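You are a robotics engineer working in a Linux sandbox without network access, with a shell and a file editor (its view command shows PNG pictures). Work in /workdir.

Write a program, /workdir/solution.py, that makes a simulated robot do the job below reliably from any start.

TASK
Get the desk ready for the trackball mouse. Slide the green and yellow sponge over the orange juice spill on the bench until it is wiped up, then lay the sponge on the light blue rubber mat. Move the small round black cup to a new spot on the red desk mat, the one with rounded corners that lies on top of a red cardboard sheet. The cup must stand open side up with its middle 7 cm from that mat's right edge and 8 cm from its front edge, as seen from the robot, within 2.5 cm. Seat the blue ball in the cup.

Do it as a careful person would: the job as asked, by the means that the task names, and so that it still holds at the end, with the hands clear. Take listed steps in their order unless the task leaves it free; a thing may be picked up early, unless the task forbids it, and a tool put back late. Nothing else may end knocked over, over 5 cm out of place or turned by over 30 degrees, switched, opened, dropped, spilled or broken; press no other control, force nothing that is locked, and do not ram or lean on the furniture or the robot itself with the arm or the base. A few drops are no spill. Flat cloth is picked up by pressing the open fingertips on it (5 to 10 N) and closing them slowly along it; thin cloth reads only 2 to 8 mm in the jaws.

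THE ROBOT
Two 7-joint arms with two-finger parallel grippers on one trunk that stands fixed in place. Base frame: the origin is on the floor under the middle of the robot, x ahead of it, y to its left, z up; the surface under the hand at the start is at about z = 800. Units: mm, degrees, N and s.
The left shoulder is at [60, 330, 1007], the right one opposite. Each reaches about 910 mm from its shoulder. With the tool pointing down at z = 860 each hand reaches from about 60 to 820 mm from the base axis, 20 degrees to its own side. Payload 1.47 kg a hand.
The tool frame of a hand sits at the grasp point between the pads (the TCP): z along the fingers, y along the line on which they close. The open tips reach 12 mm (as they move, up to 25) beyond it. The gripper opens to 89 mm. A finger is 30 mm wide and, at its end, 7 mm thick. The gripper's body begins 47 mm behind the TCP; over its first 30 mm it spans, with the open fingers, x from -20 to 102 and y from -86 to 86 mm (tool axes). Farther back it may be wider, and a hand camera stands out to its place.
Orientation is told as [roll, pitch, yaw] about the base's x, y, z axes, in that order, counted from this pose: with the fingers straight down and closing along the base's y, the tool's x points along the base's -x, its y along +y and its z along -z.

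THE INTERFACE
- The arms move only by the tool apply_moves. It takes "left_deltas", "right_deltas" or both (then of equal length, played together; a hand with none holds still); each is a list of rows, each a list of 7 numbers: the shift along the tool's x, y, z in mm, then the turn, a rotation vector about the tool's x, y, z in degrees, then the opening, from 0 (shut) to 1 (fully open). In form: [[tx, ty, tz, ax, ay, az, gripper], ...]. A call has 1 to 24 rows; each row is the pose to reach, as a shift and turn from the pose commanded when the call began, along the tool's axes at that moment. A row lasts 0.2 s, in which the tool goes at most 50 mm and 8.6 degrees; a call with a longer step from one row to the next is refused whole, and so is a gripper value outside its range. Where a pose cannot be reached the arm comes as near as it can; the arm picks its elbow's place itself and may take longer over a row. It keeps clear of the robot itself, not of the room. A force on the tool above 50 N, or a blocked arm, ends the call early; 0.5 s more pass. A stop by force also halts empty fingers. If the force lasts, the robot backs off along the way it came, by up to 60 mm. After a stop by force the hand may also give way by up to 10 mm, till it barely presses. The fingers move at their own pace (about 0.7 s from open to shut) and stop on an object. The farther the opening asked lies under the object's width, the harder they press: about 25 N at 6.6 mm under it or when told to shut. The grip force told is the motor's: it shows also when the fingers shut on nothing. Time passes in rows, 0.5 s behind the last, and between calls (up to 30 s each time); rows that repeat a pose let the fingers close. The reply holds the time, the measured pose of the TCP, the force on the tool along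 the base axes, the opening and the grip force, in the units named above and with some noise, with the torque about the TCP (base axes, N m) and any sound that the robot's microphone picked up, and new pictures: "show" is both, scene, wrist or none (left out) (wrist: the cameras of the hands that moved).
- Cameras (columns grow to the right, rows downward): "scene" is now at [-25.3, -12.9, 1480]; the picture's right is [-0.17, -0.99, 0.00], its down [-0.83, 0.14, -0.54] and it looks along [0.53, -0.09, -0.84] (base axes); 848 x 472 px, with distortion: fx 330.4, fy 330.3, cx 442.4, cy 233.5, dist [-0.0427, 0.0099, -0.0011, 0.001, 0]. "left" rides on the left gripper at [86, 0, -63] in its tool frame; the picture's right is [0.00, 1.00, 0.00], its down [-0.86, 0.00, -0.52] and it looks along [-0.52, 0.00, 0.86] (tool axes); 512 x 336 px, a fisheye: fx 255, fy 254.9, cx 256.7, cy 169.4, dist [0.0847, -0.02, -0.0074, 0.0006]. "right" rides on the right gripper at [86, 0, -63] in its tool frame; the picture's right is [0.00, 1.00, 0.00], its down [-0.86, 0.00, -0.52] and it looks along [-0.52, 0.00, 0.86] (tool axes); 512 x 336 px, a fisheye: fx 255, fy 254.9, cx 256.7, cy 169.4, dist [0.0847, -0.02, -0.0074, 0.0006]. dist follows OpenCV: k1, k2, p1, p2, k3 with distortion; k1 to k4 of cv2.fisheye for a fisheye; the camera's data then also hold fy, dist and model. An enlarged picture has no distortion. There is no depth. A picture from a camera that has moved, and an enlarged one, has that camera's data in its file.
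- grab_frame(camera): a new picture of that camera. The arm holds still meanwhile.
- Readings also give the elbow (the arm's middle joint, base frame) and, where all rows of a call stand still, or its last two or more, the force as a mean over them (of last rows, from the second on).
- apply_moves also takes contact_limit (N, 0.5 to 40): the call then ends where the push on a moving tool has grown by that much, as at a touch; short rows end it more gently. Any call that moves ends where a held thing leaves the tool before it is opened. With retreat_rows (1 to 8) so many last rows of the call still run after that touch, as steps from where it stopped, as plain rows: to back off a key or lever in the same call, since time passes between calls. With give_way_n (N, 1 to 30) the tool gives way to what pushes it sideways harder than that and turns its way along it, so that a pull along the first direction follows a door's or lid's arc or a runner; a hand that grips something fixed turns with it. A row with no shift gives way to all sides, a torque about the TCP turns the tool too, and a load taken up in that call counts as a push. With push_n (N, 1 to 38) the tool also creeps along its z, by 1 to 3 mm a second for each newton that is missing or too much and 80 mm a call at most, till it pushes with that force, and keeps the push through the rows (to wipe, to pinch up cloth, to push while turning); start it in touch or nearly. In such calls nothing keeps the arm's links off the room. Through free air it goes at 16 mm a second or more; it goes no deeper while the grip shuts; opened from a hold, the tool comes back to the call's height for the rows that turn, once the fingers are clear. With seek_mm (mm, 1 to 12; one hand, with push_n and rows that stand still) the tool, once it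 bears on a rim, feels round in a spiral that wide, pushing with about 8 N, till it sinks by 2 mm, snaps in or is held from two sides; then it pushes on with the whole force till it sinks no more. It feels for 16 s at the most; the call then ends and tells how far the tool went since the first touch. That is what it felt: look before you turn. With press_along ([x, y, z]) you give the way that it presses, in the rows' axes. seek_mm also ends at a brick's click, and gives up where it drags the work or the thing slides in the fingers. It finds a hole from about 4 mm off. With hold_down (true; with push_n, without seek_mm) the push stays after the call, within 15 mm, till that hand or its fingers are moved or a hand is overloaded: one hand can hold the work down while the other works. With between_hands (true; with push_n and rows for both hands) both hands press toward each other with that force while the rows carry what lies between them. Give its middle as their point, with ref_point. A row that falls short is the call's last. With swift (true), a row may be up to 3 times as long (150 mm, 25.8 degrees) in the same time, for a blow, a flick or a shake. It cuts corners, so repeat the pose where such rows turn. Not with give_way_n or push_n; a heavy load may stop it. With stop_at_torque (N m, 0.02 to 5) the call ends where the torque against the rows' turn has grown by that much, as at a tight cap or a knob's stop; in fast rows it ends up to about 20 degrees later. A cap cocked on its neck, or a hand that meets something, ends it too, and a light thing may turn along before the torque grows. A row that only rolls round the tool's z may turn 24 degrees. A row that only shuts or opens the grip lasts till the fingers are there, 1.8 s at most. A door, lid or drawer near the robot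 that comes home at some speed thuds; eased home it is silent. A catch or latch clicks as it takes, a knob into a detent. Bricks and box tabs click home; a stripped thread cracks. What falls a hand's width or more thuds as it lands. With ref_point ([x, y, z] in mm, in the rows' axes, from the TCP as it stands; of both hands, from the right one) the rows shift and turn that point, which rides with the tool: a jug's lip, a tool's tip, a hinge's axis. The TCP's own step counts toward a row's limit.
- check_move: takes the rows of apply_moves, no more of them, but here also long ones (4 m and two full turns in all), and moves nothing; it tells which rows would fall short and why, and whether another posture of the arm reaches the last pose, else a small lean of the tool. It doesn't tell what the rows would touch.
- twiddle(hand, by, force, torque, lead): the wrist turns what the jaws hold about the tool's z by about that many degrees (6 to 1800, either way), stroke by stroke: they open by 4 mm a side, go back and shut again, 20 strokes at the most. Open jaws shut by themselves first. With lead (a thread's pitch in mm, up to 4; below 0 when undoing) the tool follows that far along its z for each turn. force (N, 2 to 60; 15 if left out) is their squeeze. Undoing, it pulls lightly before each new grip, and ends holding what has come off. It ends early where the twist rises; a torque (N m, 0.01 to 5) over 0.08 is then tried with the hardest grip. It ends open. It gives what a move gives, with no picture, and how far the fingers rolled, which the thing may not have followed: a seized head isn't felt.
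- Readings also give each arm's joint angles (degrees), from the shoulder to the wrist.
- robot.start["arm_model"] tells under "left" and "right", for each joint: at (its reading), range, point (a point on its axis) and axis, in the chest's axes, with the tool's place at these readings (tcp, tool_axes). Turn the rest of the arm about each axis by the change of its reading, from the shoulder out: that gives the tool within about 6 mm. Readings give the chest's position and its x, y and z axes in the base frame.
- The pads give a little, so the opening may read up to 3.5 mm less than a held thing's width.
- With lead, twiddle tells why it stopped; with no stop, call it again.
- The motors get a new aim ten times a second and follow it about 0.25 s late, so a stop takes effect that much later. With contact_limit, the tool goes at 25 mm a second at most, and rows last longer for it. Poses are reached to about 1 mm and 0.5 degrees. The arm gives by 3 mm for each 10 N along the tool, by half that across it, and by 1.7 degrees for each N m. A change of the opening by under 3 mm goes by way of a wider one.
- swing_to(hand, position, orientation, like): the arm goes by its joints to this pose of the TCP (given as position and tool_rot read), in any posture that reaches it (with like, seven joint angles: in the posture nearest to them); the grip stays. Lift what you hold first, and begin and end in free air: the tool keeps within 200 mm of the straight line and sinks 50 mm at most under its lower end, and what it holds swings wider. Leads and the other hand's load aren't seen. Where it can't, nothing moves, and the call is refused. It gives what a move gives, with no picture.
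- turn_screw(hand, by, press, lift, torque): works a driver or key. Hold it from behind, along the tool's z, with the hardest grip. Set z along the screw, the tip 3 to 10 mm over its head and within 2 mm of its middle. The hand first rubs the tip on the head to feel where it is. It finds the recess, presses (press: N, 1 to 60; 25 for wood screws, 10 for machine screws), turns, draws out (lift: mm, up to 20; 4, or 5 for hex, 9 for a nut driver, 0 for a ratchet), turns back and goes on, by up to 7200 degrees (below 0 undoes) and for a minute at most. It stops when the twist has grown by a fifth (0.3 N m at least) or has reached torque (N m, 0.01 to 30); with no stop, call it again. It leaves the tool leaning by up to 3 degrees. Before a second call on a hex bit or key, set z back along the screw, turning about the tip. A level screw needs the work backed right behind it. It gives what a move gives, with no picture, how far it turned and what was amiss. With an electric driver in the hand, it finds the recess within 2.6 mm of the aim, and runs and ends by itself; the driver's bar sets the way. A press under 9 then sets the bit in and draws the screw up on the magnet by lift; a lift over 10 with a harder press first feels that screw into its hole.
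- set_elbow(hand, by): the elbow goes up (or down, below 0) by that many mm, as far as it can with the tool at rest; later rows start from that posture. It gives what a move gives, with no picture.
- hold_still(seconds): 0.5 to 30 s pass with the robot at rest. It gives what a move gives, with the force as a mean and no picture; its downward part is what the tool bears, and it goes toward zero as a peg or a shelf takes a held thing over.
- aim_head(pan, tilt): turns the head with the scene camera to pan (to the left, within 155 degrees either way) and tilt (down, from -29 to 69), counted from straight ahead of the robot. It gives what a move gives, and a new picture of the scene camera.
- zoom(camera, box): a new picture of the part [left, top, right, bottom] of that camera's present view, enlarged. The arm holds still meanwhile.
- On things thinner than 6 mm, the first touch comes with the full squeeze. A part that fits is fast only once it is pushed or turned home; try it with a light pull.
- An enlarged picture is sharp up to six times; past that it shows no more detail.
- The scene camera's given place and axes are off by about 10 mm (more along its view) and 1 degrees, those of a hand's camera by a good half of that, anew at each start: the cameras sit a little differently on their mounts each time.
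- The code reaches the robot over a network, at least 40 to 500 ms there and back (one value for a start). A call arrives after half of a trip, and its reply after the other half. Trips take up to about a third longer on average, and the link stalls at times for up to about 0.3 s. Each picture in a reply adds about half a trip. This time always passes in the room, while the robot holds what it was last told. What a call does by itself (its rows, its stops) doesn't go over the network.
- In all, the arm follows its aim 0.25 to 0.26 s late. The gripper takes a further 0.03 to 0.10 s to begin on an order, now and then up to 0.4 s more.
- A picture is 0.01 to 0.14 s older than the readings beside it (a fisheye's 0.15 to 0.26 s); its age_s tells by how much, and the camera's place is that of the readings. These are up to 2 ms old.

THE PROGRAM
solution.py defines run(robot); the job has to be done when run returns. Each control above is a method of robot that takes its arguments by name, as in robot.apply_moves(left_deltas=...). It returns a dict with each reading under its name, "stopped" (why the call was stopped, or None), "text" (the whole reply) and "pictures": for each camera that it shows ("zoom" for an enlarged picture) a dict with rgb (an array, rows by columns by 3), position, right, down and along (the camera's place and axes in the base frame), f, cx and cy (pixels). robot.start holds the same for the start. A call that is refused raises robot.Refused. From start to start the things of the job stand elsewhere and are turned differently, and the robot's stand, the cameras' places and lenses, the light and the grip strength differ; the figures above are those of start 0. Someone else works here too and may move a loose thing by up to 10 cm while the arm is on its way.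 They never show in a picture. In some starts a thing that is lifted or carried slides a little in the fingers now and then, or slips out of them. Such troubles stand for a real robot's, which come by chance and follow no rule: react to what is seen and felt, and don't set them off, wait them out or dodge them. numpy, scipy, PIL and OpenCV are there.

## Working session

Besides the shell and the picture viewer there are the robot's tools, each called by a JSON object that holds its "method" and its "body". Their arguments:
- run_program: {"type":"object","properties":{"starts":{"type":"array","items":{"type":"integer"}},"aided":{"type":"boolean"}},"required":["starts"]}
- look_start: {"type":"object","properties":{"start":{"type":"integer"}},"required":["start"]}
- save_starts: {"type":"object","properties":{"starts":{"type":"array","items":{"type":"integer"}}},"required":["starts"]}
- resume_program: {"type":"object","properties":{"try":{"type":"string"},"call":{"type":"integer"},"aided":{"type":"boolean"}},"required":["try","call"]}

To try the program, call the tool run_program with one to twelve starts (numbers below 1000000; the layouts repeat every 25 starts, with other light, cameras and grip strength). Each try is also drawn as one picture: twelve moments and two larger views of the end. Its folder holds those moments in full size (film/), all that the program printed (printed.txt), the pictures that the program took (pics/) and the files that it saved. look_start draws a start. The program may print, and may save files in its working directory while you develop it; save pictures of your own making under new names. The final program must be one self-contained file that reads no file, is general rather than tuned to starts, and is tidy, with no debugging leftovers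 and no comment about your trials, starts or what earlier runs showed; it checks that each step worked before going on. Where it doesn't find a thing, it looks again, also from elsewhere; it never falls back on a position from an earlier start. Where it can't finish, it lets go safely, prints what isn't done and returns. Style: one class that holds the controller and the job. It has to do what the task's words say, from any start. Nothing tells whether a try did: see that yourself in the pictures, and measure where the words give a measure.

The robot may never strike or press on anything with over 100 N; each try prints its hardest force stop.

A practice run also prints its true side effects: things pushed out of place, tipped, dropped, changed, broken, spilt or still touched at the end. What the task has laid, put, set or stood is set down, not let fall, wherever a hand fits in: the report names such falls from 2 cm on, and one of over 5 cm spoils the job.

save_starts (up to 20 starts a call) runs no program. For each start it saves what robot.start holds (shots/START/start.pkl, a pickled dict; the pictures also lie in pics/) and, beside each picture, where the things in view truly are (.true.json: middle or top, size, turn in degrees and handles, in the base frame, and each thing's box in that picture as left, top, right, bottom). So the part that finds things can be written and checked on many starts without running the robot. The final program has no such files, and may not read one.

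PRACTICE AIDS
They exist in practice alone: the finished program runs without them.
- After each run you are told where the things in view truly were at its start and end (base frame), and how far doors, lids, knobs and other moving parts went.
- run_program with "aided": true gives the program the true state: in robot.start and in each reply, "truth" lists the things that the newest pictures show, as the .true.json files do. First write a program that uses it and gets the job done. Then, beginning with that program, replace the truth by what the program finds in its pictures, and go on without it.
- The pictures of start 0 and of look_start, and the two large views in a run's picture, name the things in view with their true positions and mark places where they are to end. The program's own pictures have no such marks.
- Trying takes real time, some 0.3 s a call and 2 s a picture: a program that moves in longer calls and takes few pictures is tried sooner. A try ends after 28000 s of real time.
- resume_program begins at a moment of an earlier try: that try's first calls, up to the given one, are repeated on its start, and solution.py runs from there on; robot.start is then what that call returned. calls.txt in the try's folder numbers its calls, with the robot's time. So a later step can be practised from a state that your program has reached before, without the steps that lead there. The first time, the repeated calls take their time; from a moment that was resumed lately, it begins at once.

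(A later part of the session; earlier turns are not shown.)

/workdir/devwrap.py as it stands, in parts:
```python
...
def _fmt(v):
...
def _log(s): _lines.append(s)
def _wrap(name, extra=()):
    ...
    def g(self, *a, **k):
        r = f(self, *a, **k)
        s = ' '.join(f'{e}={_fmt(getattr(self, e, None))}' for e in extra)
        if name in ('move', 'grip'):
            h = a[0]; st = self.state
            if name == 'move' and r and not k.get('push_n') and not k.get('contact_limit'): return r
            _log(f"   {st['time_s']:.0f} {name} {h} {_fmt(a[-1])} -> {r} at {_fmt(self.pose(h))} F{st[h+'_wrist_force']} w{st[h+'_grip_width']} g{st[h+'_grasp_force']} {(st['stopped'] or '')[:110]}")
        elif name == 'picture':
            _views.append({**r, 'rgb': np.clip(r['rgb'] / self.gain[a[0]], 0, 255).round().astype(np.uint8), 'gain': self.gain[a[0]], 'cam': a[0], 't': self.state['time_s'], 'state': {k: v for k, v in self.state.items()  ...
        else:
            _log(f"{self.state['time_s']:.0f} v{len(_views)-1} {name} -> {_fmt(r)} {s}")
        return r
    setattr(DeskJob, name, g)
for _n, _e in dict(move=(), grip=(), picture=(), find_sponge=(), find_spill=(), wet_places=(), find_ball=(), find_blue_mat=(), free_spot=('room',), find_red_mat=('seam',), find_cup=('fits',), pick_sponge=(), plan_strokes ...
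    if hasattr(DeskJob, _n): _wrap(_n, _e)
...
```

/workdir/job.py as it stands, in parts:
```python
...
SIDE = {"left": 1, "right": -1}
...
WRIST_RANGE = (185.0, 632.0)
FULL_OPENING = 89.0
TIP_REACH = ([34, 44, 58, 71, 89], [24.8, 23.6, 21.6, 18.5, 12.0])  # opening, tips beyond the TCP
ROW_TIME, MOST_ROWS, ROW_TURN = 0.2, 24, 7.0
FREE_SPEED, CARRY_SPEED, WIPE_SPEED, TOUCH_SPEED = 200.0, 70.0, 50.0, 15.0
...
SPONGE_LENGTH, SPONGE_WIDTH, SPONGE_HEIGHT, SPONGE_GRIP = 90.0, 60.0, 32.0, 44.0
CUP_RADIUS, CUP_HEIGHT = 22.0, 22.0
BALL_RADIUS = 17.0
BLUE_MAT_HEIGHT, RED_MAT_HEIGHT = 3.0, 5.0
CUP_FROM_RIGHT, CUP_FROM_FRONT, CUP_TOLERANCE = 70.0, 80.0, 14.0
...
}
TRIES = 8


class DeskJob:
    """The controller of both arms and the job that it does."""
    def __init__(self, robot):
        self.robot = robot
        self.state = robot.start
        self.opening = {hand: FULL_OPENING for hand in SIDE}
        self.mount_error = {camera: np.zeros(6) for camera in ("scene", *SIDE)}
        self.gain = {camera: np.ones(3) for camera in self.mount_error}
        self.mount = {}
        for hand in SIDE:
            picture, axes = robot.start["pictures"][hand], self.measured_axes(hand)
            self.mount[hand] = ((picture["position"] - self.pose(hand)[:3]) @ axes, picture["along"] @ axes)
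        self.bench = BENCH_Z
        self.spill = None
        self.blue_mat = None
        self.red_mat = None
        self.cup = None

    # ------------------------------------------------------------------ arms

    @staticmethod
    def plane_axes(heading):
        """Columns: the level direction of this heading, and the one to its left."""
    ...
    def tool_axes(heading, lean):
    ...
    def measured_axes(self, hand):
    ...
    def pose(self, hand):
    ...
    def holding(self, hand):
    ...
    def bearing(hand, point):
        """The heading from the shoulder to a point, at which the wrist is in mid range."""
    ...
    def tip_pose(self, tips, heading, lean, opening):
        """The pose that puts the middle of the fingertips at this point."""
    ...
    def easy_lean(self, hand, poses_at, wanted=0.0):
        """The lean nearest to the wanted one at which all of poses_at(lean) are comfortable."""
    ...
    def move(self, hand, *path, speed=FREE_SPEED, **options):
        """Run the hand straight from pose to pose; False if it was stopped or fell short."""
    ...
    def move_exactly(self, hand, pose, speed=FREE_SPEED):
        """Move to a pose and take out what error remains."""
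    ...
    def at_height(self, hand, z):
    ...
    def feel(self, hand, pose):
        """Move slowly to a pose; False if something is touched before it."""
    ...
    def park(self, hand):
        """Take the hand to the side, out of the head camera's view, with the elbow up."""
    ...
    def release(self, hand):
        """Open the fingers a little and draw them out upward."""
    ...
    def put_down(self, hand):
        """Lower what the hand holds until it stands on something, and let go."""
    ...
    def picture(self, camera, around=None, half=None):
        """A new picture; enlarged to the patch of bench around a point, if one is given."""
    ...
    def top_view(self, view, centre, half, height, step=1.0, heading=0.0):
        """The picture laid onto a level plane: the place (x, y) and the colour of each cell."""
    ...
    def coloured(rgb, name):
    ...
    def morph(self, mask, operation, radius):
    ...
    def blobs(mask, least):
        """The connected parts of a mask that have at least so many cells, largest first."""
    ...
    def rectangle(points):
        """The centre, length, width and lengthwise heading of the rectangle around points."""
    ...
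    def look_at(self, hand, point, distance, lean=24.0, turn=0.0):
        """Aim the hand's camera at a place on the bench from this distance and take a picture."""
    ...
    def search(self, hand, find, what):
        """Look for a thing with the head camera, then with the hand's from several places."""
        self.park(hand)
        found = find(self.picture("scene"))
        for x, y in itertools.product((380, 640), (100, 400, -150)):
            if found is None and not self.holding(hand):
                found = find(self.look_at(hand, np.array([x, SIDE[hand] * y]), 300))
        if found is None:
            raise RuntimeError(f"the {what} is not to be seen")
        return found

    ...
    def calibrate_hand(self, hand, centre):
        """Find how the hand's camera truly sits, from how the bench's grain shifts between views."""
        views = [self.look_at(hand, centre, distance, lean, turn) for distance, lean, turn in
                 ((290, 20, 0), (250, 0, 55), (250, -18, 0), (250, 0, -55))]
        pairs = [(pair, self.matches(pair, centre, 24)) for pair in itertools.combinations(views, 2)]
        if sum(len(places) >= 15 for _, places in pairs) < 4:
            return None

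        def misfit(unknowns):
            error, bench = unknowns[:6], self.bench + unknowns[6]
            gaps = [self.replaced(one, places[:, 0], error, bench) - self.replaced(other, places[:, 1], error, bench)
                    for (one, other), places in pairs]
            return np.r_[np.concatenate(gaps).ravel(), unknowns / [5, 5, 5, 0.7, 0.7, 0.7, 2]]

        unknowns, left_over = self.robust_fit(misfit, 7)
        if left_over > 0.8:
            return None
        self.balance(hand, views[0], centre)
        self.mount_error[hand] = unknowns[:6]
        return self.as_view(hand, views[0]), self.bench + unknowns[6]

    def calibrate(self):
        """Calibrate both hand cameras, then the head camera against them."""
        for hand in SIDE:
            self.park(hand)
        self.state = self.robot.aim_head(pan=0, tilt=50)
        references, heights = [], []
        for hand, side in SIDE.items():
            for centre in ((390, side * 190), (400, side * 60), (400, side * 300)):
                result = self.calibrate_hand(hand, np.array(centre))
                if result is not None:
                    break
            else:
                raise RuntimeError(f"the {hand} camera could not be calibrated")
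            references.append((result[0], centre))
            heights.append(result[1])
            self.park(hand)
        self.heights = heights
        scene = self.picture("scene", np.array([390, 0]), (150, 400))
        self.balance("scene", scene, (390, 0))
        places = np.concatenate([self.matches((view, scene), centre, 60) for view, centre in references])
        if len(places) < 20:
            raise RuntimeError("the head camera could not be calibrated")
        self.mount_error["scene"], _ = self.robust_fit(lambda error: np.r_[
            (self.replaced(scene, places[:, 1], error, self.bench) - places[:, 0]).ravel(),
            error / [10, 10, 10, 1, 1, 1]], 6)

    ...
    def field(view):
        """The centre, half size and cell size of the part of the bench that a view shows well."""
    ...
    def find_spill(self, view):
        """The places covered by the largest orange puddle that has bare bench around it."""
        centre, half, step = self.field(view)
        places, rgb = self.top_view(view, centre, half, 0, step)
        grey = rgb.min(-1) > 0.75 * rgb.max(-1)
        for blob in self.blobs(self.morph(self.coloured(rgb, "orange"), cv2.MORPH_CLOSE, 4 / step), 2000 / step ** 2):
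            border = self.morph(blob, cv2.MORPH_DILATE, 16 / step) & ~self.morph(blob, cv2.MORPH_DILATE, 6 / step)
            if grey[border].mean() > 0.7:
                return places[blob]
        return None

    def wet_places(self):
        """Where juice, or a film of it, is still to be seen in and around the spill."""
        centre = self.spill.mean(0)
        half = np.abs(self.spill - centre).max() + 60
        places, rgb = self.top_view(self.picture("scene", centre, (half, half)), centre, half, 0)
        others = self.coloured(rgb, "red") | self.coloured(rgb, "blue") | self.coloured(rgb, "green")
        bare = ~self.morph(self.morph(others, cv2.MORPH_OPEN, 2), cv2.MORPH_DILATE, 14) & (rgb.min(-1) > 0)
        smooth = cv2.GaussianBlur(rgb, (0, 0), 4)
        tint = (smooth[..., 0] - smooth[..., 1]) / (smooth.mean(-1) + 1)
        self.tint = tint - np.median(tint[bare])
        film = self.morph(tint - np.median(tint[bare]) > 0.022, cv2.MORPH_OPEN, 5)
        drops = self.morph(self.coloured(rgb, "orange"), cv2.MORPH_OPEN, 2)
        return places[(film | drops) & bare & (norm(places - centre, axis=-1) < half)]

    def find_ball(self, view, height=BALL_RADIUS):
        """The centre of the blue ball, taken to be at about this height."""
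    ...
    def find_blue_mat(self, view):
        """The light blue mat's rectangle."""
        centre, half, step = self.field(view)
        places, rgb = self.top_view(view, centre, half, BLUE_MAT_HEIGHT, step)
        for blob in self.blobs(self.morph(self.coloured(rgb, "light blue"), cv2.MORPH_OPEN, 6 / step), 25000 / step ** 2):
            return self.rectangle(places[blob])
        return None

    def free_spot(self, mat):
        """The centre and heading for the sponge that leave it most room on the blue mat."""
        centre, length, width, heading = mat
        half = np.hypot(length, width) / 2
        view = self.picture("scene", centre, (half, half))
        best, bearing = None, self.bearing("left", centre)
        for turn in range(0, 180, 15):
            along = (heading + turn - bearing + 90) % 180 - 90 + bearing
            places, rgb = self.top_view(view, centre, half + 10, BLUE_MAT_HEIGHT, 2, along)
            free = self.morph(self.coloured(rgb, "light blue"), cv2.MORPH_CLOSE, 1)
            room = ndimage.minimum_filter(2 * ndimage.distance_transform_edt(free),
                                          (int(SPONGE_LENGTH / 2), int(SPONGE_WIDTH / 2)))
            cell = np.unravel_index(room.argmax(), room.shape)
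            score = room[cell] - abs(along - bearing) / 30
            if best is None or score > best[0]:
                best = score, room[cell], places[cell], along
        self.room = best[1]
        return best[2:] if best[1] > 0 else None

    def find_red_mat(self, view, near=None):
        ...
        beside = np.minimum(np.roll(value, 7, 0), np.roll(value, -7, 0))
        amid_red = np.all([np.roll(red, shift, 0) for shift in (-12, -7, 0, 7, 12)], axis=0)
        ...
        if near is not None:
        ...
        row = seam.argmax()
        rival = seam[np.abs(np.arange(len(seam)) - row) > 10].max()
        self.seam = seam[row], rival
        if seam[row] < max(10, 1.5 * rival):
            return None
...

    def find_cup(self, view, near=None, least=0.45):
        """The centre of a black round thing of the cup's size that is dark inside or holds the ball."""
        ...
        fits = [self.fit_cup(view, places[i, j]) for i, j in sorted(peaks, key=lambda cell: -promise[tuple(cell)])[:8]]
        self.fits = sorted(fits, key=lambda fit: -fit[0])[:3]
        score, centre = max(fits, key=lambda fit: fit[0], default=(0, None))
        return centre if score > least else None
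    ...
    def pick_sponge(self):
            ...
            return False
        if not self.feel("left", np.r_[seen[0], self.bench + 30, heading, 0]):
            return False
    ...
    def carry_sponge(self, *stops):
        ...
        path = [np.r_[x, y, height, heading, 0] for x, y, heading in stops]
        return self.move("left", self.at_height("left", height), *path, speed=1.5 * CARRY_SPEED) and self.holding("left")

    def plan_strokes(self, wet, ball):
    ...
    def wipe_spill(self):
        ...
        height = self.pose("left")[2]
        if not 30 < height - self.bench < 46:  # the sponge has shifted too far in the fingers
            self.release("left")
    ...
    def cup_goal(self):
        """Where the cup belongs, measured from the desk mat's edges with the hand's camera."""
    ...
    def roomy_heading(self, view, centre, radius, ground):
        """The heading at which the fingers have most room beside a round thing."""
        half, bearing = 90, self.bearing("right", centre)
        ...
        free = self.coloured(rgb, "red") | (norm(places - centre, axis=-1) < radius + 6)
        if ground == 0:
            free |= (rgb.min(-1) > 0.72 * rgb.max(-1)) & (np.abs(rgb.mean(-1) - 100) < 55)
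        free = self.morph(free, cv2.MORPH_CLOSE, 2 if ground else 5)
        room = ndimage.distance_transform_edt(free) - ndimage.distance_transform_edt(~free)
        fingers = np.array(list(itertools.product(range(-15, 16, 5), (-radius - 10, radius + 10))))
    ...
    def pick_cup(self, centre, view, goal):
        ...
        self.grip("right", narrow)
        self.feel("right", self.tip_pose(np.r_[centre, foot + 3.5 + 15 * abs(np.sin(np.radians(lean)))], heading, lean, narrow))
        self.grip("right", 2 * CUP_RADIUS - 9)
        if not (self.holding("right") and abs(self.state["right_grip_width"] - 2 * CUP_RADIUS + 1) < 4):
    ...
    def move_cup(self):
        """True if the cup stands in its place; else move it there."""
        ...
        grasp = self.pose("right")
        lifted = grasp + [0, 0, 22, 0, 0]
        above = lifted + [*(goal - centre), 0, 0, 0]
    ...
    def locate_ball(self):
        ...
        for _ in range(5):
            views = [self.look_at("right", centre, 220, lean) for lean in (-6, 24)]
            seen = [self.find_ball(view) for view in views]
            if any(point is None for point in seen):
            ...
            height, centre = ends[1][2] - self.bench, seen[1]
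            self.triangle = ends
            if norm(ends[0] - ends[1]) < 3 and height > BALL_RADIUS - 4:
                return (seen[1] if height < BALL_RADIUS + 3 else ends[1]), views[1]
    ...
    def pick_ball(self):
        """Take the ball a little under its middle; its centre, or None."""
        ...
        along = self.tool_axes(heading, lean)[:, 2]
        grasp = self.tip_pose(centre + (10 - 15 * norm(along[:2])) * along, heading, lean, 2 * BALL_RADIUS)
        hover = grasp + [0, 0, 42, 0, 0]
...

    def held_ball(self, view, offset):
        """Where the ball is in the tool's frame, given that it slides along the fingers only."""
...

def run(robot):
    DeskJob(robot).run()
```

```bash
cd /workdir && cp job.py job_v1.py && python3 - <<'EOF'
s=open('job.py').read()
def rep(a,b):
    global s
    assert s.count(a)==1,(s.count(a),a)
    s=s.replace(a,b)
rep("TRIES = 8\n","TRIES, PASSES = 8, 5\n")
rep("        self.heights = heights\n","        self.bench = np.mean(heights)\n")
rep('''"""Calibrate both hand cameras, then the head camera against them."""''','''"""Calibrate both hand cameras and the bench's height, then the head camera against them."""''')
rep('''"""Find how the hand's camera truly sits, from how the bench's grain shifts between views."""''',
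    '''"""Find how the hand's camera truly sits, from how the bench's grain shifts between views.

        Gives one of the views, corrected, and the bench's height; None if the views do not agree.
        """''')
rep("        self.tint = tint - np.median(tint[bare])\n","")
rep("        self.room = best[1]\n","")
rep("        self.seam = seam[row], rival\n","")
rep("        self.fits = sorted(fits, key=lambda fit: -fit[0])[:3]\n","")
rep("            if found is None and not self.holding(hand):\n","            if found is None:\n")
rep('''        """The places covered by the largest orange puddle that has bare bench around it."""
        centre, half, step = self.field(view)
        places, rgb = self.top_view(view, centre, half, 0, step)
        grey = rgb.min(-1) > 0.75 * rgb.max(-1)
''','''        """The places covered by the largest orange puddle that has bare bench, or the sponge, around it."""
        centre, half, step = self.field(view)
        places, rgb = self.top_view(view, centre, half, 0, step)
        ground = (rgb.min(-1) > 0.75 * rgb.max(-1)) | self.coloured(rgb, "green") | self.coloured(rgb, "yellow")
''')
rep("            if grey[border].mean() > 0.7:\n","            if ground[border].mean() > 0.7:\n")
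rep('np.r_[seen[0], self.bench + 30, heading, 0]','np.r_[seen[0], self.bench + SPONGE_HEIGHT, heading, 0]')
rep("        if not 30 < height - self.bench < 46:","        if not -2 < height - self.bench - SPONGE_HEIGHT < 15:")
rep('''        if ground == 0:
            free |= (rgb.min(-1) > 0.72 * rgb.max(-1)) & (np.abs(rgb.mean(-1) - 100) < 55)
        free = self.morph(free, cv2.MORPH_CLOSE, 2 if ground else 5)
''','''        on_bench = ground < RED_MAT_HEIGHT / 2
        if on_bench:
            free |= (rgb.min(-1) > 0.72 * rgb.max(-1)) & (np.abs(rgb.mean(-1) - 100) < 55)
        free = self.morph(free, cv2.MORPH_CLOSE, 5 if on_bench else 2)
''')
rep('''"""The heading at which the fingers have most room beside a round thing."""''','''"""The heading at which the fingers have most room beside a round thing that rests at this height."""''')
rep('''        self.feel("right", self.tip_pose(np.r_[centre, foot + 3.5 + 15 * abs(np.sin(np.radians(lean)))], heading, lean, narrow))
''','''        tips = foot + 4 + FINGER_WIDTH / 2 * abs(np.sin(np.radians(lean)))
        self.feel("right", self.tip_pose(np.r_[centre, tips], heading, lean, narrow))
''')
rep("FULL_OPENING = 89.0\n","FULL_OPENING, FINGER_WIDTH = 89.0, 30.0\n")
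rep("(10 - 15 * norm(along[:2]))","(BALL_GRIP_DEPTH - FINGER_WIDTH / 2 * norm(along[:2]))")
rep("BALL_RADIUS = 17.0\n","BALL_RADIUS, BALL_GRIP_DEPTH = 17.0, 10.0\n")
rep("lifted = grasp + [0, 0, 22, 0, 0]","lifted = grasp + [0, 0, 28, 0, 0]")
rep('''            views = [self.look_at("right", centre, 220, lean) for lean in (-6, 24)]
''','''            aside = centre[:2] + self.plane_axes(self.bearing("right", centre)) @ [0, 80]
            views = [self.look_at("right", aside, 220, lean=6), self.look_at("right", centre, 220)]
''')
rep("            self.triangle = ends\n","")
a=s.index("    def held_ball(self"); b=s.index("def run(robot):")
s=s[:a]+'''    def deliver_ball(self, home):
        """Carry the ball low to the cup and let it in; take it back if the cup is no longer in place."""
        grasp, rim = self.pose("right"), self.bench + RED_MAT_HEIGHT + CUP_HEIGHT
        offset = (home - grasp[:3]) @ self.measured_axes("right") * [1, 0, 1]

        def holding_at(place, z, heading, lean):
            return np.r_[np.r_[place, z] - self.tool_axes(heading, lean) @ offset, heading, lean]

        heading, height = self.bearing("right", self.cup), rim + BALL_RADIUS + 14
        lean = self.easy_lean("right", lambda lean: [holding_at(self.cup, height, heading, lean)])
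        way = [holding_at(home[:2], max(height, home[2] + 15), *grasp[3:]),
               holding_at([min(home[0], self.cup[0] - 220), self.cup[1]], height, heading, grasp[4]),
               holding_at(self.cup - [60, 0], height, heading, lean)]
        if self.move("right", way[0], speed=CARRY_SPEED / 2) and self.move("right", *way[1:], speed=CARRY_SPEED):
            cup = self.find_cup(self.picture("right"), self.cup)
            if cup is None or norm(cup - self.cup_goal()) > CUP_TOLERANCE:
                self.move("right", *way[1::-1], speed=CARRY_SPEED)
            elif self.move_exactly("right", holding_at(cup, height, heading, lean), speed=CARRY_SPEED):
                self.feel("right", holding_at(cup, rim + BALL_GRIP_DEPTH + 2, heading, lean))
                self.release("right")
                return
        self.put_down("right")

    def seat_ball(self):
        """True if the ball sits in the cup, and the cup in its place; else work toward that."""
        if not self.move_cup():
            return False
        ball = self.find_ball(self.picture("right"), RED_MAT_HEIGHT + CUP_HEIGHT - 1)
        if ball is not None and norm(ball[:2] - self.cup) < 6:
            return True
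        home = self.pick_ball()
        if home is not None:
            self.deliver_ball(home)
        return False

    # --------------------------------------------------------------- the job

    def work_through(self, steps):
        """Repeat each step until it is seen to hold; True if none of them needed any work."""
        self.not_done, reworked = list(steps), []
        for name, step in steps.items():
            tries = next((count for count in range(TRIES) if step()), None)
            if tries is None:
                raise RuntimeError(f"{name} failed {TRIES} times")
            self.not_done.remove(name)
            reworked += [name] * bool(tries)
        self.not_done = reworked
        return not reworked

    def clear_hands(self):
        """Set down whatever is still held and take both hands away from the work."""
        for hand in SIDE:
            try:
                if self.holding(hand):
                    self.put_down(hand)
                self.park(hand)
            except (RuntimeError, self.robot.Refused) as reason:
                print(f"The {hand} hand is not clear: {reason}")

    def run(self):
        """Do the steps in their order, then go over them again until all of them hold."""
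        steps = {"wiping up the spill": self.wipe_spill, "laying the sponge on the blue mat": self.lay_sponge,
                 "moving the cup": self.move_cup, "seating the ball": self.seat_ball}
        self.not_done = list(steps)
        try:
            self.calibrate()
            if not any(self.work_through(steps) for _ in range(PASSES)):
                raise RuntimeError("things do not stay as they were left")
            print("All done.")
        except Exception as reason:  # whatever went wrong, the hands must still let go safely
            print(f"Not done: {', '.join(self.not_done)} ({reason}).")
        self.clear_hands()


'''+s[b:]
rep("        self.cup = None\n\n","        self.cup = None\n        self.not_done = []\n\n")
open('job.py','w').write(s)
EOF
python3 -m pyflakes job.py 2>/dev/null; awk 'length>120{print FILENAME": "FNR": "length}' job.py
```

```text
job.py: 498: 122
job.py: 618: 121
job.py: 825: 134
```

```bash
cd /workdir && python3 - <<'EOF'
s=open('job.py').read()
def rep(a,b):
    global s
    assert s.count(a)==1,(s.count(a),a)
    s=s.replace(a,b)
rep('''                self.feel("right", holding_at(cup, rim + BALL_GRIP_DEPTH + 2, heading, lean))
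''','''                lowest = self.tip_pose(np.r_[cup, rim + 2.5], heading, lean, 2 * BALL_RADIUS)
                self.feel("right", self.at_height("right", lowest[2]))
''')
rep('''        for blob in self.blobs(self.morph(self.coloured(rgb, "light blue"), cv2.MORPH_OPEN, 6 / step), 25000 / step ** 2):
            return self.rectangle(places[blob])
        return None
''','''        blobs = self.blobs(self.morph(self.coloured(rgb, "light blue"), cv2.MORPH_OPEN, 6 / step), 25000 / step ** 2)
        return self.rectangle(places[blobs[0]]) if blobs else None
''')
rep('''        return self.move("left", self.at_height("left", height), *path, speed=1.5 * CARRY_SPEED) and self.holding("left")
''','''        arrived = self.move("left", self.at_height("left", height), *path, speed=1.5 * CARRY_SPEED)
        return arrived and self.holding("left")
''')
rep('''        grasp = self.tip_pose(centre + (BALL_GRIP_DEPTH - FINGER_WIDTH / 2 * norm(along[:2])) * along, heading, lean, 2 * BALL_RADIUS)
''','''        tips = centre + (BALL_GRIP_DEPTH - FINGER_WIDTH / 2 * norm(along[:2])) * along
        grasp = self.tip_pose(tips, heading, lean, 2 * BALL_RADIUS)
''')
open('job.py','w').write(s)
w=open('devwrap.py').read()
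w=w.replace("free_spot=('room',)","free_spot=()").replace("find_red_mat=('seam',)","find_red_mat=()").replace("find_cup=('fits',)","find_cup=(), fit_cup=()").replace("held_ball=('held',), ","").replace("locate_ball=('triangle',)","locate_ball=(), deliver_ball=()").replace("calibrate=('heights',)","calibrate=('bench',)")
w=w.replace("        else:\n            _log(f\"{self.state['time_s']:.0f} v","        elif name == 'fit_cup':\n            if r[0] > 0.3: _log(f'      fit {_fmt(r)}')\n        else:\n            _log(f\"{self.state['time_s']:.0f} v")
open('devwrap.py','w').write(w)
EOF
cat > faults.py <<'EOF'


# ---- injected faults
class _Slippy:
    def __init__(self, robot):
        self._r = robot; self.start = robot.start; self.Refused = robot.Refused
        self.rng = np.random.default_rng(int(robot.start['pictures']['scene']['rgb'].sum()))
        self.job = None
        # carried distance after which the thing is let go
        self.left = {'sponge': self.rng.uniform(50, 1500), 'cup': self.rng.uniform(10, 215), 'ball': self.rng.uniform(20, 480)}
    def __getattr__(self, n): return getattr(self._r, n)
    def apply_moves(self, **k):
        hand = 'left' if 'left_deltas' in k else 'right'
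        rows = np.array(k[hand + '_deltas'])
        if self.job.holding(hand) and len(k) == 1 and np.abs(rows[:, :3]).max() > 0:
            what = 'sponge' if hand == 'left' else 'cup' if self.job.state['right_grip_width'] > 39 else 'ball'
            if self.left[what] is not None:
                way = np.cumsum(norm(np.diff(np.r_[[[0, 0, 0]], rows[:, :3]], axis=0), axis=1))
                if way[-1] > self.left[what] and rows[-1, 6] * 89 < self.job.state[hand + '_grip_width']:
                    i = int(np.searchsorted(way, self.left[what])); self.left[what] = None
                    rows = rows[:i + 3]; g = rows[0, 6]
                    rows[i:, 6] = min(1, g + (0.36 if hand == 'left' else 0.24))
                    st = self._r.apply_moves(**{hand + '_deltas': rows.tolist()})
                    _log(f"INJECT slip of {what} at {st[hand + '_position']}")
                    st = self._r.apply_moves(**{hand + '_deltas': [[0, 0, 0, 0, 0, 0, g]] * 2})
                    return {**st, 'stopped': 'stopped in row x: injected slip'}
                self.left[what] -= way[-1]
        return self._r.apply_moves(**k)
def _shift(rng, most=100):
    a = rng.uniform(0, 2 * np.pi); return rng.uniform(0.3, 1) * most * np.array([np.cos(a), np.sin(a)])
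def run(robot):
    r = _Slippy(robot); j = DeskJob(r); r.job = j
    count = {}
    search, locate = j.search, j.locate_cup
    def s(hand, find, what):
        out = search(hand, find, what); count[what] = count.get(what, 0) + 1
        if what == 'sponge' and count[what] == 2:
            d = _shift(r.rng); _log(f'INJECT sponge shift {d}'); return out[0] + d, out[1]
        if what == 'ball' and count[what] == 1:
            d = _shift(r.rng); _log(f'INJECT ball shift {d}'); return out + np.r_[d, 0]
        return out
    j.search = s
    try: j.run()
    finally:
        open('log.txt', 'w').write('\n'.join(_lines) + '\n')
        _pk.dump(_views, open('views.pkl', 'wb'))
EOF
cat job.py devwrap.py faults.py > solution.py && python3 -c "import solution" && awk 'length>120{print FILENAME": "FNR": "length}' job.py
```

```text
(no output)
```

{"method": "run_program", "body": {"starts": [10,101,132,157,188,219], "aided": true}}

```text
start 10: the program ran to its end; ended at 282 s after 195 calls; force stops 0; side effects: none; picture: runs/010_start10/film.png
truly, at the start (base frame, mm): sponge middle [259.0, 193.0, 816.0]; silicone mat middle [590.0, 400.0, 801.0], turned -89.0 degrees; trackball cup middle [694.0, -136.0, 816.0], turned -90.0 degrees; red desk mat top [825.0, -150.0, 805.0], turned -90.0 degrees; trackball middle [233.0, -281.0, 817.0], turned -137.0 degrees; trackball cup top [694.0, -136.0, 808.0], turned -90.0 degrees; wrapped right keyboard case middle [588.0, -147.0, 828.0], turned -90.0 degrees; wrapped base plate middle [590.0, -298.0, 809.0], turned -90.0 degrees; wrapped left keyboard case middle [594.0, -14.0, 827.0], turned -90.0 degrees; leg middle [592.0, 183.0, 804.0], turned to -0.0 degrees (shut 0.0, open 4.0);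 pair of tweezers middle [600.0, 187.0, 804.0], turned -6.0 degrees; cable middle [679.0, -255.0, 805.0], turned to 0.0 degrees (shut -55.0, open 55.0); board brush middle [515.0, 350.0, 807.0], turned -84.0 degrees; controller board middle [705.0, -224.0, 813.0], turned -97.0 degrees; controller box middle [703.0, -211.0, 810.0], turned -96.0 degrees; controller board middle [708.0, -198.0, 813.0], turned -100.0 degrees
truly, at the end (base frame, mm): sponge middle [605.0, 308.0, 819.0]; silicone mat middle [590.0, 400.0, 801.0], turned -89.0 degrees; trackball cup middle [692.0, -326.0, 816.0], turned -93.0 degrees; red desk mat top [825.0, -150.0, 805.0], turned -90.0 degrees; trackball middle [692.0, -326.0, 826.0], turned -36.0 degrees; trackball cup top [692.0, -326.0, 808.0], turned -93.0 degrees; key tester switch middle [549.0, -512.0, 821.0], turned to -12.0 degrees (shut -12.0, open 12.0); stem middle [511.0, -703.0, 808.0], slid to -0.0 (shut 0.0, open 4.0); test key s middle [576.0, -546.0, 844.0], slid to -0.0 (shut 0.0, open 4.0); test key d middle [576.0, -574.0, 844.0], slid to -0.0 (shut 0.0, open 4.0); brown key switch middle [519.0, -703.0, 812.0], turned 88.0 degrees; test key a middle [576.0, -518.0, 844.0], slid to -0.0 (shut 0.0, open 4.0); test key f middle [576.0, -602.0, 844.0], slid to -0.0 (shut 0.0, open 4.0); brown key switch middle [532.0, -682.0, 812.0], turned -84.0 degrees; brown key switch middle [540.0, -704.0, 812.0], turned 115.0 degrees; brown key switch middle [553.0, -685.0, 812.0], turned 146.0 degrees
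truly, parts that move: leg turns from 0 (shut) to 4 (open) degrees: -0 at the start, -0 to -0 on the way, -0 at the end; cable turns from -55 (shut) to 55 (open) degrees: 0 at the start, 0 to 0 on the way, 0 at the end; cable turns from -55 (shut) to 55 (open) degrees: 0 at the start, 0 to 0 on the way, 0 at the end; cable turns from -55 (shut) to 55 (open) degrees: 0 at the start, 0 to 0 on the way, 0 at the end; key tester switch turns from -12 (shut) to 12 (open) degrees: -12 at the start, -12 to -12 on the way, -12 at the end; test key d slides from 0 (shut) to 4 (open) mm: -0 at the start, -0 to -0 on the way, -0 at the end; test key s slides from 0 (shut) to 4 (open) mm: -0 at the start, -0 to -0 on the way, -0 at the end; test key f slides from 0 (shut) to 4 (open) mm: -0 at the start, -0 to -0 on the way, -0 at the end
All done.

start 101: the program ran to its end; ended at 287 s after 205 calls; force stops 0; side effects: none; picture: runs/010_start101/film.png
truly, at the start (base frame, mm): sponge middle [423.0, 134.0, 816.0]; silicone mat middle [581.0, 368.0, 801.0], turned -95.0 degrees; trackball cup middle [694.0, -186.0, 816.0], turned -90.0 degrees; red desk mat top [825.0, -200.0, 805.0], turned -90.0 degrees; trackball middle [324.0, -283.0, 817.0], turned -107.0 degrees; trackball cup top [694.0, -186.0, 808.0], turned -90.0 degrees; leg middle [592.0, 133.0, 804.0], turned to -0.0 degrees (shut 0.0, open 4.0); pair of tweezers middle [600.0, 137.0, 804.0], turned -6.0 degrees; wrapped left keyboard case middle [594.0, -64.0, 827.0], turned -90.0 degrees; board brush middle [501.0, 326.0, 807.0], turned -90.0 degrees; wrapped right keyboard case middle [588.0, -197.0, 828.0], turned -90.0 degrees; wrapped base plate middle [590.0, -348.0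, 809.0], turned -90.0 degrees; led board middle [720.0, 160.0, 802.0], turned -95.0 degrees
truly, at the end (base frame, mm): sponge middle [589.0, 276.0, 819.0]; silicone mat middle [581.0, 368.0, 801.0], turned -95.0 degrees; trackball cup middle [694.0, -378.0, 816.0], turned -91.0 degrees; red desk mat top [825.0, -200.0, 805.0], turned -90.0 degrees; trackball middle [694.0, -378.0, 826.0], turned -117.0 degrees; trackball cup top [694.0, -378.0, 808.0], turned -91.0 degrees; key tester switch middle [549.0, -562.0, 821.0], turned to -12.0 degrees (shut -12.0, open 12.0); test key a middle [576.0, -568.0, 844.0], slid to -0.0 (shut 0.0, open 4.0); test key s middle [576.0, -596.0, 844.0], slid to -0.0 (shut 0.0, open 4.0); test key d middle [576.0, -624.0, 844.0], slid to -0.0 (shut 0.0, open 4.0); test key f middle [576.0, -652.0, 844.0], slid to -0.0 (shut 0.0, open 4.0); brown key switch middle [519.0, -753.0, 812.0], turned 88.0 degrees; brown key switch middle [532.0, -732.0, 812.0], turned -84.0 degrees; key tester middle [603.0, -610.0, 819.0], turned -90.0 degrees; cross screwdriver middle [600.0, -510.0, 815.0], turned -2.0 degrees; board brush middle [501.0, 326.0, 807.0], turned -90.0 degrees
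truly, parts that move: leg turns from 0 (shut) to 4 (open) degrees: -0 at the start, -0 to -0 on the way, -0 at the end; key tester switch turns from -12 (shut) to 12 (open) degrees: -12 at the start, -12 to -12 on the way, -12 at the end; test key a slides from 0 (shut) to 4 (open) mm: -0 at the start, -0 to -0 on the way, -0 at the end; test key s slides from 0 (shut) to 4 (open) mm: -0 at the start, -0 to -0 on the way, -0 at the end; test key d slides from 0 (shut) to 4 (open) mm: -0 at the start, -0 to -0 on the way, -0 at the end; test key f slides from 0 (shut) to 4 (open) mm: -0 at the start, -0 to -0 on the way, -0 at the end; cable turns from -55 (shut) to 55 (open) degrees: 0 at the start, 0 to 0 on the way, 0 at the end; cable turns from -55 (shut) to 55 (open) degrees: 0 at the start, 0 to 0 on the way, 0 at the end
All done.

start 132: the program ran to its end; ended at 280 s after 173 calls; force stops 0; side effects: trackball on the floor; picture: runs/010_start132/film.png
truly, at the start (base frame, mm): sponge middle [356.0, 78.0, 816.0]; silicone mat middle [640.0, 350.0, 801.0], turned -89.0 degrees; trackball cup middle [744.0, -186.0, 816.0], turned -90.0 degrees; red desk mat top [875.0, -200.0, 805.0], turned -90.0 degrees; trackball middle [446.0, -302.0, 817.0], turned -85.0 degrees; wrapped right keyboard case middle [638.0, -197.0, 828.0], turned -90.0 degrees; wrapped base plate middle [640.0, -348.0, 809.0], turned -90.0 degrees; wrapped left keyboard case middle [644.0, -64.0, 827.0], turned -90.0 degrees; leg middle [642.0, 133.0, 804.0], turned to -0.0 degrees (shut 0.0, open 4.0); pair of tweezers middle [650.0, 137.0, 804.0], turned -6.0 degrees; cable middle [729.0, -305.0, 805.0], turned to 0.0 degrees (shut -55.0, open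 55.0); board brush middle [565.0, 300.0, 807.0], turned -84.0 degrees; controller box middle [753.0, -261.0, 810.0], turned -96.0 degrees; controller board middle [755.0, -274.0, 813.0], turned -97.0 degrees; controller board middle [758.0, -248.0, 813.0], turned -100.0 degrees; cable middle [758.0, -307.0, 805.0], turned to 0.0 degrees (shut -55.0, open 55.0)
truly, at the end (base frame, mm): sponge middle [651.0, 255.0, 819.0]; silicone mat middle [640.0, 350.0, 801.0], turned -89.0 degrees; trackball cup middle [746.0, -374.0, 816.0], turned -87.0 degrees; red desk mat top [875.0, -200.0, 805.0], turned -90.0 degrees; trackball middle [-169.0, -634.0, 17.0], turned -94.0 degrees; trackball cup top [746.0, -374.0, 808.0], turned -87.0 degrees; key tester switch middle [599.0, -562.0, 821.0], turned to -12.0 degrees (shut -12.0, open 12.0); test key a middle [626.0, -568.0, 844.0], slid to -0.0 (shut 0.0, open 4.0); test key s middle [626.0, -596.0, 844.0], slid to -0.0 (shut 0.0, open 4.0); test key d middle [626.0, -624.0, 844.0], slid to -0.0 (shut 0.0, open 4.0); test key f middle [626.0, -652.0, 844.0], slid to -0.0 (shut 0.0, open 4.0); brown key switch middle [569.0, -753.0, 812.0], turned 88.0 degrees; brown key switch middle [582.0, -732.0, 812.0], turned -84.0 degrees
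truly, parts that move: leg turns from 0 (shut) to 4 (open) degrees: -0 at the start, -0 to -0 on the way, -0 at the end; cable turns from -55 (shut) to 55 (open) degrees: 0 at the start, 0 to 0 on the way, 0 at the end; cable turns from -55 (shut) to 55 (open) degrees: 0 at the start, 0 to 0 on the way, 0 at the end; key tester switch turns from -12 (shut) to 12 (open) degrees: -12 at the start, -12 to -12 on the way, -12 at the end; test key a slides from 0 (shut) to 4 (open) mm: -0 at the start, -0 to -0 on the way, -0 at the end; test key s slides from 0 (shut) to 4 (open) mm: -0 at the start, -0 to -0 on the way, -0 at the end; test key d slides from 0 (shut) to 4 (open) mm: -0 at the start, -0 to -0 on the way, -0 at the end; test key f slides from 0 (shut) to 4 (open) mm: -0 at the start, -0 to -0 on the way, -0 at the end
Not done: seating the ball (the ball is not to be seen).

start 157: the program ran to its end; ended at 291 s after 179 calls; force stops 0; side effects: trackball on the floor; picture: runs/010_start157/film.png
truly, at the start (base frame, mm): sponge middle [356.0, 78.0, 816.0]; silicone mat middle [640.0, 350.0, 801.0], turned -89.0 degrees; trackball cup middle [744.0, -186.0, 816.0], turned -90.0 degrees; red desk mat top [875.0, -200.0, 805.0], turned -90.0 degrees; trackball middle [446.0, -302.0, 817.0], turned -85.0 degrees; leg middle [642.0, 133.0, 804.0], turned to -0.0 degrees (shut 0.0, open 4.0); pair of tweezers middle [650.0, 137.0, 804.0], turned -6.0 degrees; board brush middle [565.0, 300.0, 807.0], turned -84.0 degrees; wrapped left keyboard case middle [644.0, -64.0, 827.0], turned -90.0 degrees; wrapped right keyboard case middle [638.0, -197.0, 828.0], turned -90.0 degrees; wrapped base plate middle [640.0, -348.0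, 809.0], turned -90.0 degrees; led board middle [770.0, 160.0, 802.0], turned -95.0 degrees; green row board middle [640.0, 420.0, 805.0], turned -87.0 degrees; cable middle [729.0, -305.0, 805.0], turned to 0.0 degrees (shut -55.0, open 55.0); led board middle [820.0, 160.0, 802.0], turned -86.0 degrees
truly, at the end (base frame, mm): sponge middle [653.0, 258.0, 819.0]; silicone mat middle [640.0, 350.0, 801.0], turned -89.0 degrees; trackball cup middle [746.0, -372.0, 816.0], turned -85.0 degrees; red desk mat top [875.0, -200.0, 805.0], turned -90.0 degrees; trackball middle [-930.0, -997.0, 17.0], turned -56.0 degrees; trackball cup top [746.0, -372.0, 808.0], turned -85.0 degrees; key tester switch middle [599.0, -562.0, 821.0], turned to -12.0 degrees (shut -12.0, open 12.0); test key a middle [626.0, -568.0, 844.0], slid to -0.0 (shut 0.0, open 4.0); test key s middle [626.0, -596.0, 844.0], slid to -0.0 (shut 0.0, open 4.0); test key d middle [626.0, -624.0, 844.0], slid to -0.0 (shut 0.0, open 4.0); test key f middle [626.0, -652.0, 844.0], slid to -0.0 (shut 0.0, open 4.0); brown key switch middle [569.0, -753.0, 812.0], turned 88.0 degrees; brown key switch middle [582.0, -732.0, 812.0], turned -84.0 degrees
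truly, parts that move: leg turns from 0 (shut) to 4 (open) degrees: -0 at the start, -0 to -0 on the way, -0 at the end; cable turns from -55 (shut) to 55 (open) degrees: 0 at the start, 0 to 0 on the way, 0 at the end; key tester switch turns from -12 (shut) to 12 (open) degrees: -12 at the start, -12 to -12 on the way, -12 at the end; test key a slides from 0 (shut) to 4 (open) mm: -0 at the start, -0 to -0 on the way, -0 at the end; test key s slides from 0 (shut) to 4 (open) mm: -0 at the start, -0 to -0 on the way, -0 at the end; test key d slides from 0 (shut) to 4 (open) mm: -0 at the start, -0 to -0 on the way, -0 at the end; test key f slides from 0 (shut) to 4 (open) mm: -0 at the start, -0 to -0 on the way, -0 at the end; cable turns from -55 (shut) to 55 (open) degrees: 0 at the start, 0 to 0 on the way, 0 at the end
Not done: seating the ball (the ball is not to be seen).

start 188: the program ran to its end; ended at 259 s after 164 calls; force stops 0; side effects: none; picture: runs/010_start188/film.png
truly, at the start (base frame, mm): sponge middle [417.0, 49.0, 816.0]; silicone mat middle [590.0, 400.0, 801.0], turned -89.0 degrees; trackball cup middle [694.0, -136.0, 816.0], turned -90.0 degrees; red desk mat top [825.0, -150.0, 805.0], turned -90.0 degrees; trackball middle [398.0, -323.0, 817.0], turned -80.0 degrees; trackball cup top [694.0, -136.0, 808.0], turned -90.0 degrees; wrapped left keyboard case middle [594.0, -14.0, 827.0], turned -90.0 degrees; leg middle [592.0, 183.0, 804.0], turned to -0.0 degrees (shut 0.0, open 4.0); pair of tweezers middle [600.0, 187.0, 804.0], turned -6.0 degrees; wrapped right keyboard case middle [588.0, -147.0, 828.0], turned -90.0 degrees; board brush middle [515.0, 350.0, 807.0], turned -84.0 degrees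; wrapped base plate middle [590.0, -298.0, 809.0], turned -90.0 degrees
truly, at the end (base frame, mm): sponge middle [607.0, 307.0, 819.0]; silicone mat middle [590.0, 400.0, 801.0], turned -89.0 degrees; trackball cup middle [694.0, -325.0, 816.0], turned -91.0 degrees; red desk mat top [825.0, -150.0, 805.0], turned -90.0 degrees; trackball middle [694.0, -325.0, 826.0], turned -81.0 degrees; trackball cup top [694.0, -325.0, 808.0], turned -91.0 degrees; key tester switch middle [549.0, -512.0, 821.0], turned to -12.0 degrees (shut -12.0, open 12.0); stem middle [511.0, -703.0, 808.0], slid to -0.0 (shut 0.0, open 4.0); test key s middle [576.0, -546.0, 844.0], slid to -0.0 (shut 0.0, open 4.0); test key d middle [576.0, -574.0, 844.0], slid to -0.0 (shut 0.0, open 4.0); brown key switch middle [519.0, -703.0, 812.0], turned 88.0 degrees; test key a middle [576.0, -518.0, 844.0], slid to -0.0 (shut 0.0, open 4.0); test key f middle [576.0, -602.0, 844.0], slid to -0.0 (shut 0.0, open 4.0); brown key switch middle [532.0, -682.0, 812.0], turned -84.0 degrees; brown key switch middle [540.0, -704.0, 812.0], turned 115.0 degrees; brown key switch middle [553.0, -685.0, 812.0], turned 146.0 degrees
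truly, parts that move: leg turns from 0 (shut) to 4 (open) degrees: -0 at the start, -0 to -0 on the way, -0 at the end; key tester switch turns from -12 (shut) to 12 (open) degrees: -12 at the start, -12 to -12 on the way, -12 at the end; test key d slides from 0 (shut) to 4 (open) mm: -0 at the start, -0 to -0 on the way, -0 at the end; test key s slides from 0 (shut) to 4 (open) mm: -0 at the start, -0 to -0 on the way, -0 at the end; test key f slides from 0 (shut) to 4 (open) mm: -0 at the start, -0 to -0 on the way, -0 at the end; test key a slides from 0 (shut) to 4 (open) mm: -0 at the start, -0 to -0 on the way, -0 at the end; cable turns from -55 (shut) to 55 (open) degrees: 0 at the start, 0 to 0 on the way, 0 at the end; cable turns from -55 (shut) to 55 (open) degrees: 0 at the start, 0 to 0 on the way, 0 at the end
All done.

start 219: the program ran to its end; ended at 258 s after 160 calls; force stops 0; side effects: none; picture: runs/010_start219/film.png
truly, at the start (base frame, mm): sponge middle [398.0, -11.0, 816.0]; silicone mat middle [640.0, 350.0, 801.0], turned -89.0 degrees; trackball cup middle [744.0, -186.0, 816.0], turned -90.0 degrees; red desk mat top [875.0, -200.0, 805.0], turned -90.0 degrees; trackball middle [469.0, -351.0, 817.0], turned -49.0 degrees; leg middle [642.0, 133.0, 804.0], turned to -0.0 degrees (shut 0.0, open 4.0); pair of tweezers middle [650.0, 137.0, 804.0], turned -6.0 degrees; wrapped right keyboard case middle [638.0, -197.0, 828.0], turned -90.0 degrees; board brush middle [565.0, 300.0, 807.0], turned -84.0 degrees; wrapped base plate middle [640.0, -348.0, 809.0], turned -90.0 degrees; wrapped left keyboard case middle [644.0, -64.0, 827.0], turned -90.0 degrees; cross screwdriver middle [650.0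, -510.0, 815.0], turned -2.0 degrees; cable middle [729.0, -305.0, 805.0], turned to 0.0 degrees (shut -55.0, open 55.0)
truly, at the end (base frame, mm): sponge middle [656.0, 253.0, 819.0]; silicone mat middle [640.0, 350.0, 801.0], turned -89.0 degrees; trackball cup middle [744.0, -372.0, 816.0], turned -91.0 degrees; red desk mat top [875.0, -200.0, 805.0], turned -90.0 degrees; trackball middle [744.0, -372.0, 826.0], turned -26.0 degrees; trackball cup top [744.0, -372.0, 808.0], turned -91.0 degrees; key tester switch middle [599.0, -562.0, 821.0], turned to -12.0 degrees (shut -12.0, open 12.0); test key a middle [626.0, -568.0, 844.0], slid to -0.0 (shut 0.0, open 4.0); test key s middle [626.0, -596.0, 844.0], slid to -0.0 (shut 0.0, open 4.0); test key d middle [626.0, -624.0, 844.0], slid to -0.0 (shut 0.0, open 4.0); test key f middle [626.0, -652.0, 844.0], slid to -0.0 (shut 0.0, open 4.0); brown key switch middle [569.0, -753.0, 812.0], turned 88.0 degrees; brown key switch middle [582.0, -732.0, 812.0], turned -84.0 degrees
truly, parts that move: leg turns from 0 (shut) to 4 (open) degrees: -0 at the start, -0 to -0 on the way, -0 at the end; cable turns from -55 (shut) to 55 (open) degrees: 0 at the start, 0 to 0 on the way, 0 at the end; key tester switch turns from -12 (shut) to 12 (open) degrees: -12 at the start, -12 to -12 on the way, -12 at the end; test key a slides from 0 (shut) to 4 (open) mm: -0 at the start, -0 to -0 on the way, -0 at the end; test key s slides from 0 (shut) to 4 (open) mm: -0 at the start, -0 to -0 on the way, -0 at the end; test key d slides from 0 (shut) to 4 (open) mm: -0 at the start, -0 to -0 on the way, -0 at the end; test key f slides from 0 (shut) to 4 (open) mm: -0 at the start, -0 to -0 on the way, -0 at the end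; cable turns from -55 (shut) to 55 (open) degrees: 0 at the start, 0 to 0 on the way, 0 at the end
All done.
```

```bash
cd /workdir && python3 summ.py 10; grep -h INJECT runs/010_*/log.txt; for s in 132 157; do echo == $s; sed -n '/pick_ball -> \[/,$p' runs/010_start$s/log.txt | cut -c1-220 | head -24; done
```

```text
10 ps+ [l855. !!x: injected slip] [l853.5] W- ps+ [l833.6] W- W+ [l836.1] L- L+ pc+ [r859.3 !!x: injected slip] C- pc+ [r832.5] C- C+ C+ pb+ [r877.7 !!x: injected slip] B- C+ pb+ B- C+ B+ W+ L+ C+ C+ B+
101 ps+ [l870.5 !!x: injected slip] W- ps+ [l837.] W- W+ [l839.9] L- L+ pc+ [r860.4 !!x: injected slip] C- [r854.] pc- C- pc+ [r830.1] C- C+ C+ pb- B- C+ pb+ [r873.3 !!x: injected slip] B- C+ pb+ B- C+ B+ W+ L+ C+ C+ B+
132 ps+ [l854.9 !!x: injected slip] [l853.3] W- ps+ [l838.1] W- W+ [l840.7] L- L+ pc+ [r861.7 !!x: injected slip] C- [r836.5] pc+ [r836.3] C- C+ C+ pb+ [r873.3 !!x: injected slip] B- C+
157 ps- W- ps+ [l869.7 !!x: injected slip] W- ps+ [l837.3] W- W+ [l840.4] L- L+ pc+ [r861.2 !!x: injected slip] C- pc+ [r829.] C- C+ C+ pb+ [r870.8 !!x: injected slip] B- C+
188 ps+ [l872.3 !!x: injected slip] W- ps+ [l837.7] W- W+ [l840.8] L- L+ pc+ [r859.7 !!x: injected slip] C- pc+ [r831.1] C- C+ C+ pb+ B- C+ B+ W+ L+ C+ C+ B+
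219 ps+ [l834.9] W- [l865.1 !!x: injected slip] W- ps+ W+ [l837.5] L- L+ pc+ [r858.9 !!x: injected slip] C- pc+ [r830.6] C- C+ C+ pb+ B- C+ B+ W+ L+ C+ C+ B+
INJECT sponge shift [ 3.19698024 93.29628403]
INJECT slip of sponge at [289.7, -80.2, 854.5]
INJECT slip of cup at [690.6, -323.8, 858.8]
INJECT ball shift [-30.12904935 -24.25335114]
INJECT slip of ball at [509.8, -324.1, 878.2]
INJECT sponge shift [95.07285633 13.41353892]
INJECT slip of sponge at [336.8, 321.7, 870.3]
INJECT slip of cup at [692.3, -252.8, 859.2]
INJECT ball shift [52.68124806 51.56626217]
INJECT slip of ball at [431.5, -377.5, 873.3]
INJECT sponge shift [-68.05196278  37.25803441]
INJECT slip of sponge at [341.6, -131.2, 854.5]
INJECT slip of cup at [744.0, -332.9, 861.9]
INJECT ball shift [-71.70542055  14.2524605 ]
INJECT slip of ball at [645.9, -372.5, 873.1]
INJECT sponge shift [-95.87277009  24.51315979]
INJECT slip of sponge at [372.6, 154.0, 869.6]
INJECT slip of cup at [745.1, -332.9, 861.6]
INJECT ball shift [-44.14790454  59.3903582 ]
INJECT slip of ball at [618.7, -371.7, 870.9]
INJECT sponge shift [-64.50300247  11.03961984]
INJECT slip of sponge at [380.5, 368.6, 872.3]
INJECT slip of cup at [694.0, -134.2, 859.8]
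INJECT ball shift [-55.15436325 -37.29226058]
INJECT sponge shift [ 0.66820351 50.09310085]
INJECT slip of sponge at [352.6, -47.4, 864.9]
INJECT slip of cup at [743.3, -185.2, 858.6]
INJECT ball shift [ 31.9036452  -17.43116781]
== 132
239 v45 pick_ball -> [447.9,-301.2,816.8] 
INJECT slip of ball at [645.9, -372.5, 873.1]
   247 move right [685.7,-372.9,873.4,-3.6,0.] -> False at [645.9,-372.9,873.3,-3.5,0.2] F[-0.1, -0.9, 0.0] w24.7 g0.0 stopped in row x: injected slip
put_down v46
   249 grip right 36.70 -> None at [645.9,-372.9,873.3,-3.5,0.2] F[-0.8, -0.2, -0.2] w36.8 g0.0 
251 v46 deliver_ball -> None 
251 v46 seat_ball -> False 
      fit (0.94,[746.4,-373.3])
      fit (0.32,[594.4,-440.3])
      fit (0.52,[675.4,-232.3])
252 v47 find_cup -> [746.4,-373.3] 
      fit (0.94,[746.4,-373.3])
      fit (0.94,[746.4,-373.3])
      fit (0.94,[746.4,-373.3])
252 v47 find_cup -> [746.4,-373.3] 
252 v47 move_cup -> True 
252 v48 find_ball -> None 
255 v49 find_ball -> None 
259 v50 find_ball -> None 
262 v51 find_ball -> None 
266 v52 find_ball -> None 
270 v53 find_ball -> None 
272 v54 find_ball -> None 
277 v55 find_ball -> None 
== 157
250 v49 pick_ball -> [446.8,-301.9,816.6] 
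INJECT slip of ball at [618.7, -371.7, 870.9]
   258 move right [685.9,-371.8,871.9,-3.5,0.] -> False at [619.2,-371.8,870.8,-3.5,-0.1] F[-0.1, 0.8, 0.3] w24.8 g0.0 stopped in row x: injected slip
put_down v50
   259 grip right 36.80 -> None at [619.2,-371.8,870.8,-3.5,-0.1] F[-1.3, -0.1, -0.4] w36.6 g0.1 
261 v50 deliver_ball -> None 
261 v50 seat_ball -> False 
      fit (0.85,[746.2,-371.8])
      fit (0.49,[677.2,-231.8])
      fit (0.30,[603.7,-435.8])
      fit (0.33,[622.2,-202.8])
      fit (0.30,[612.2,-165.8])
263 v51 find_cup -> [746.2,-371.8] 
      fit (0.85,[746.2,-371.8])
263 v51 find_cup -> [746.2,-371.8] 
263 v51 move_cup -> True 
263 v52 find_ball -> None 
266 v53 find_ball -> None 
270 v54 find_ball -> None 
273 v55 find_ball -> None 
277 v56 find_ball -> None 
280 v57 find_ball -> None 
283 v58 find_ball -> None 
287 v59 find_ball -> None 
```

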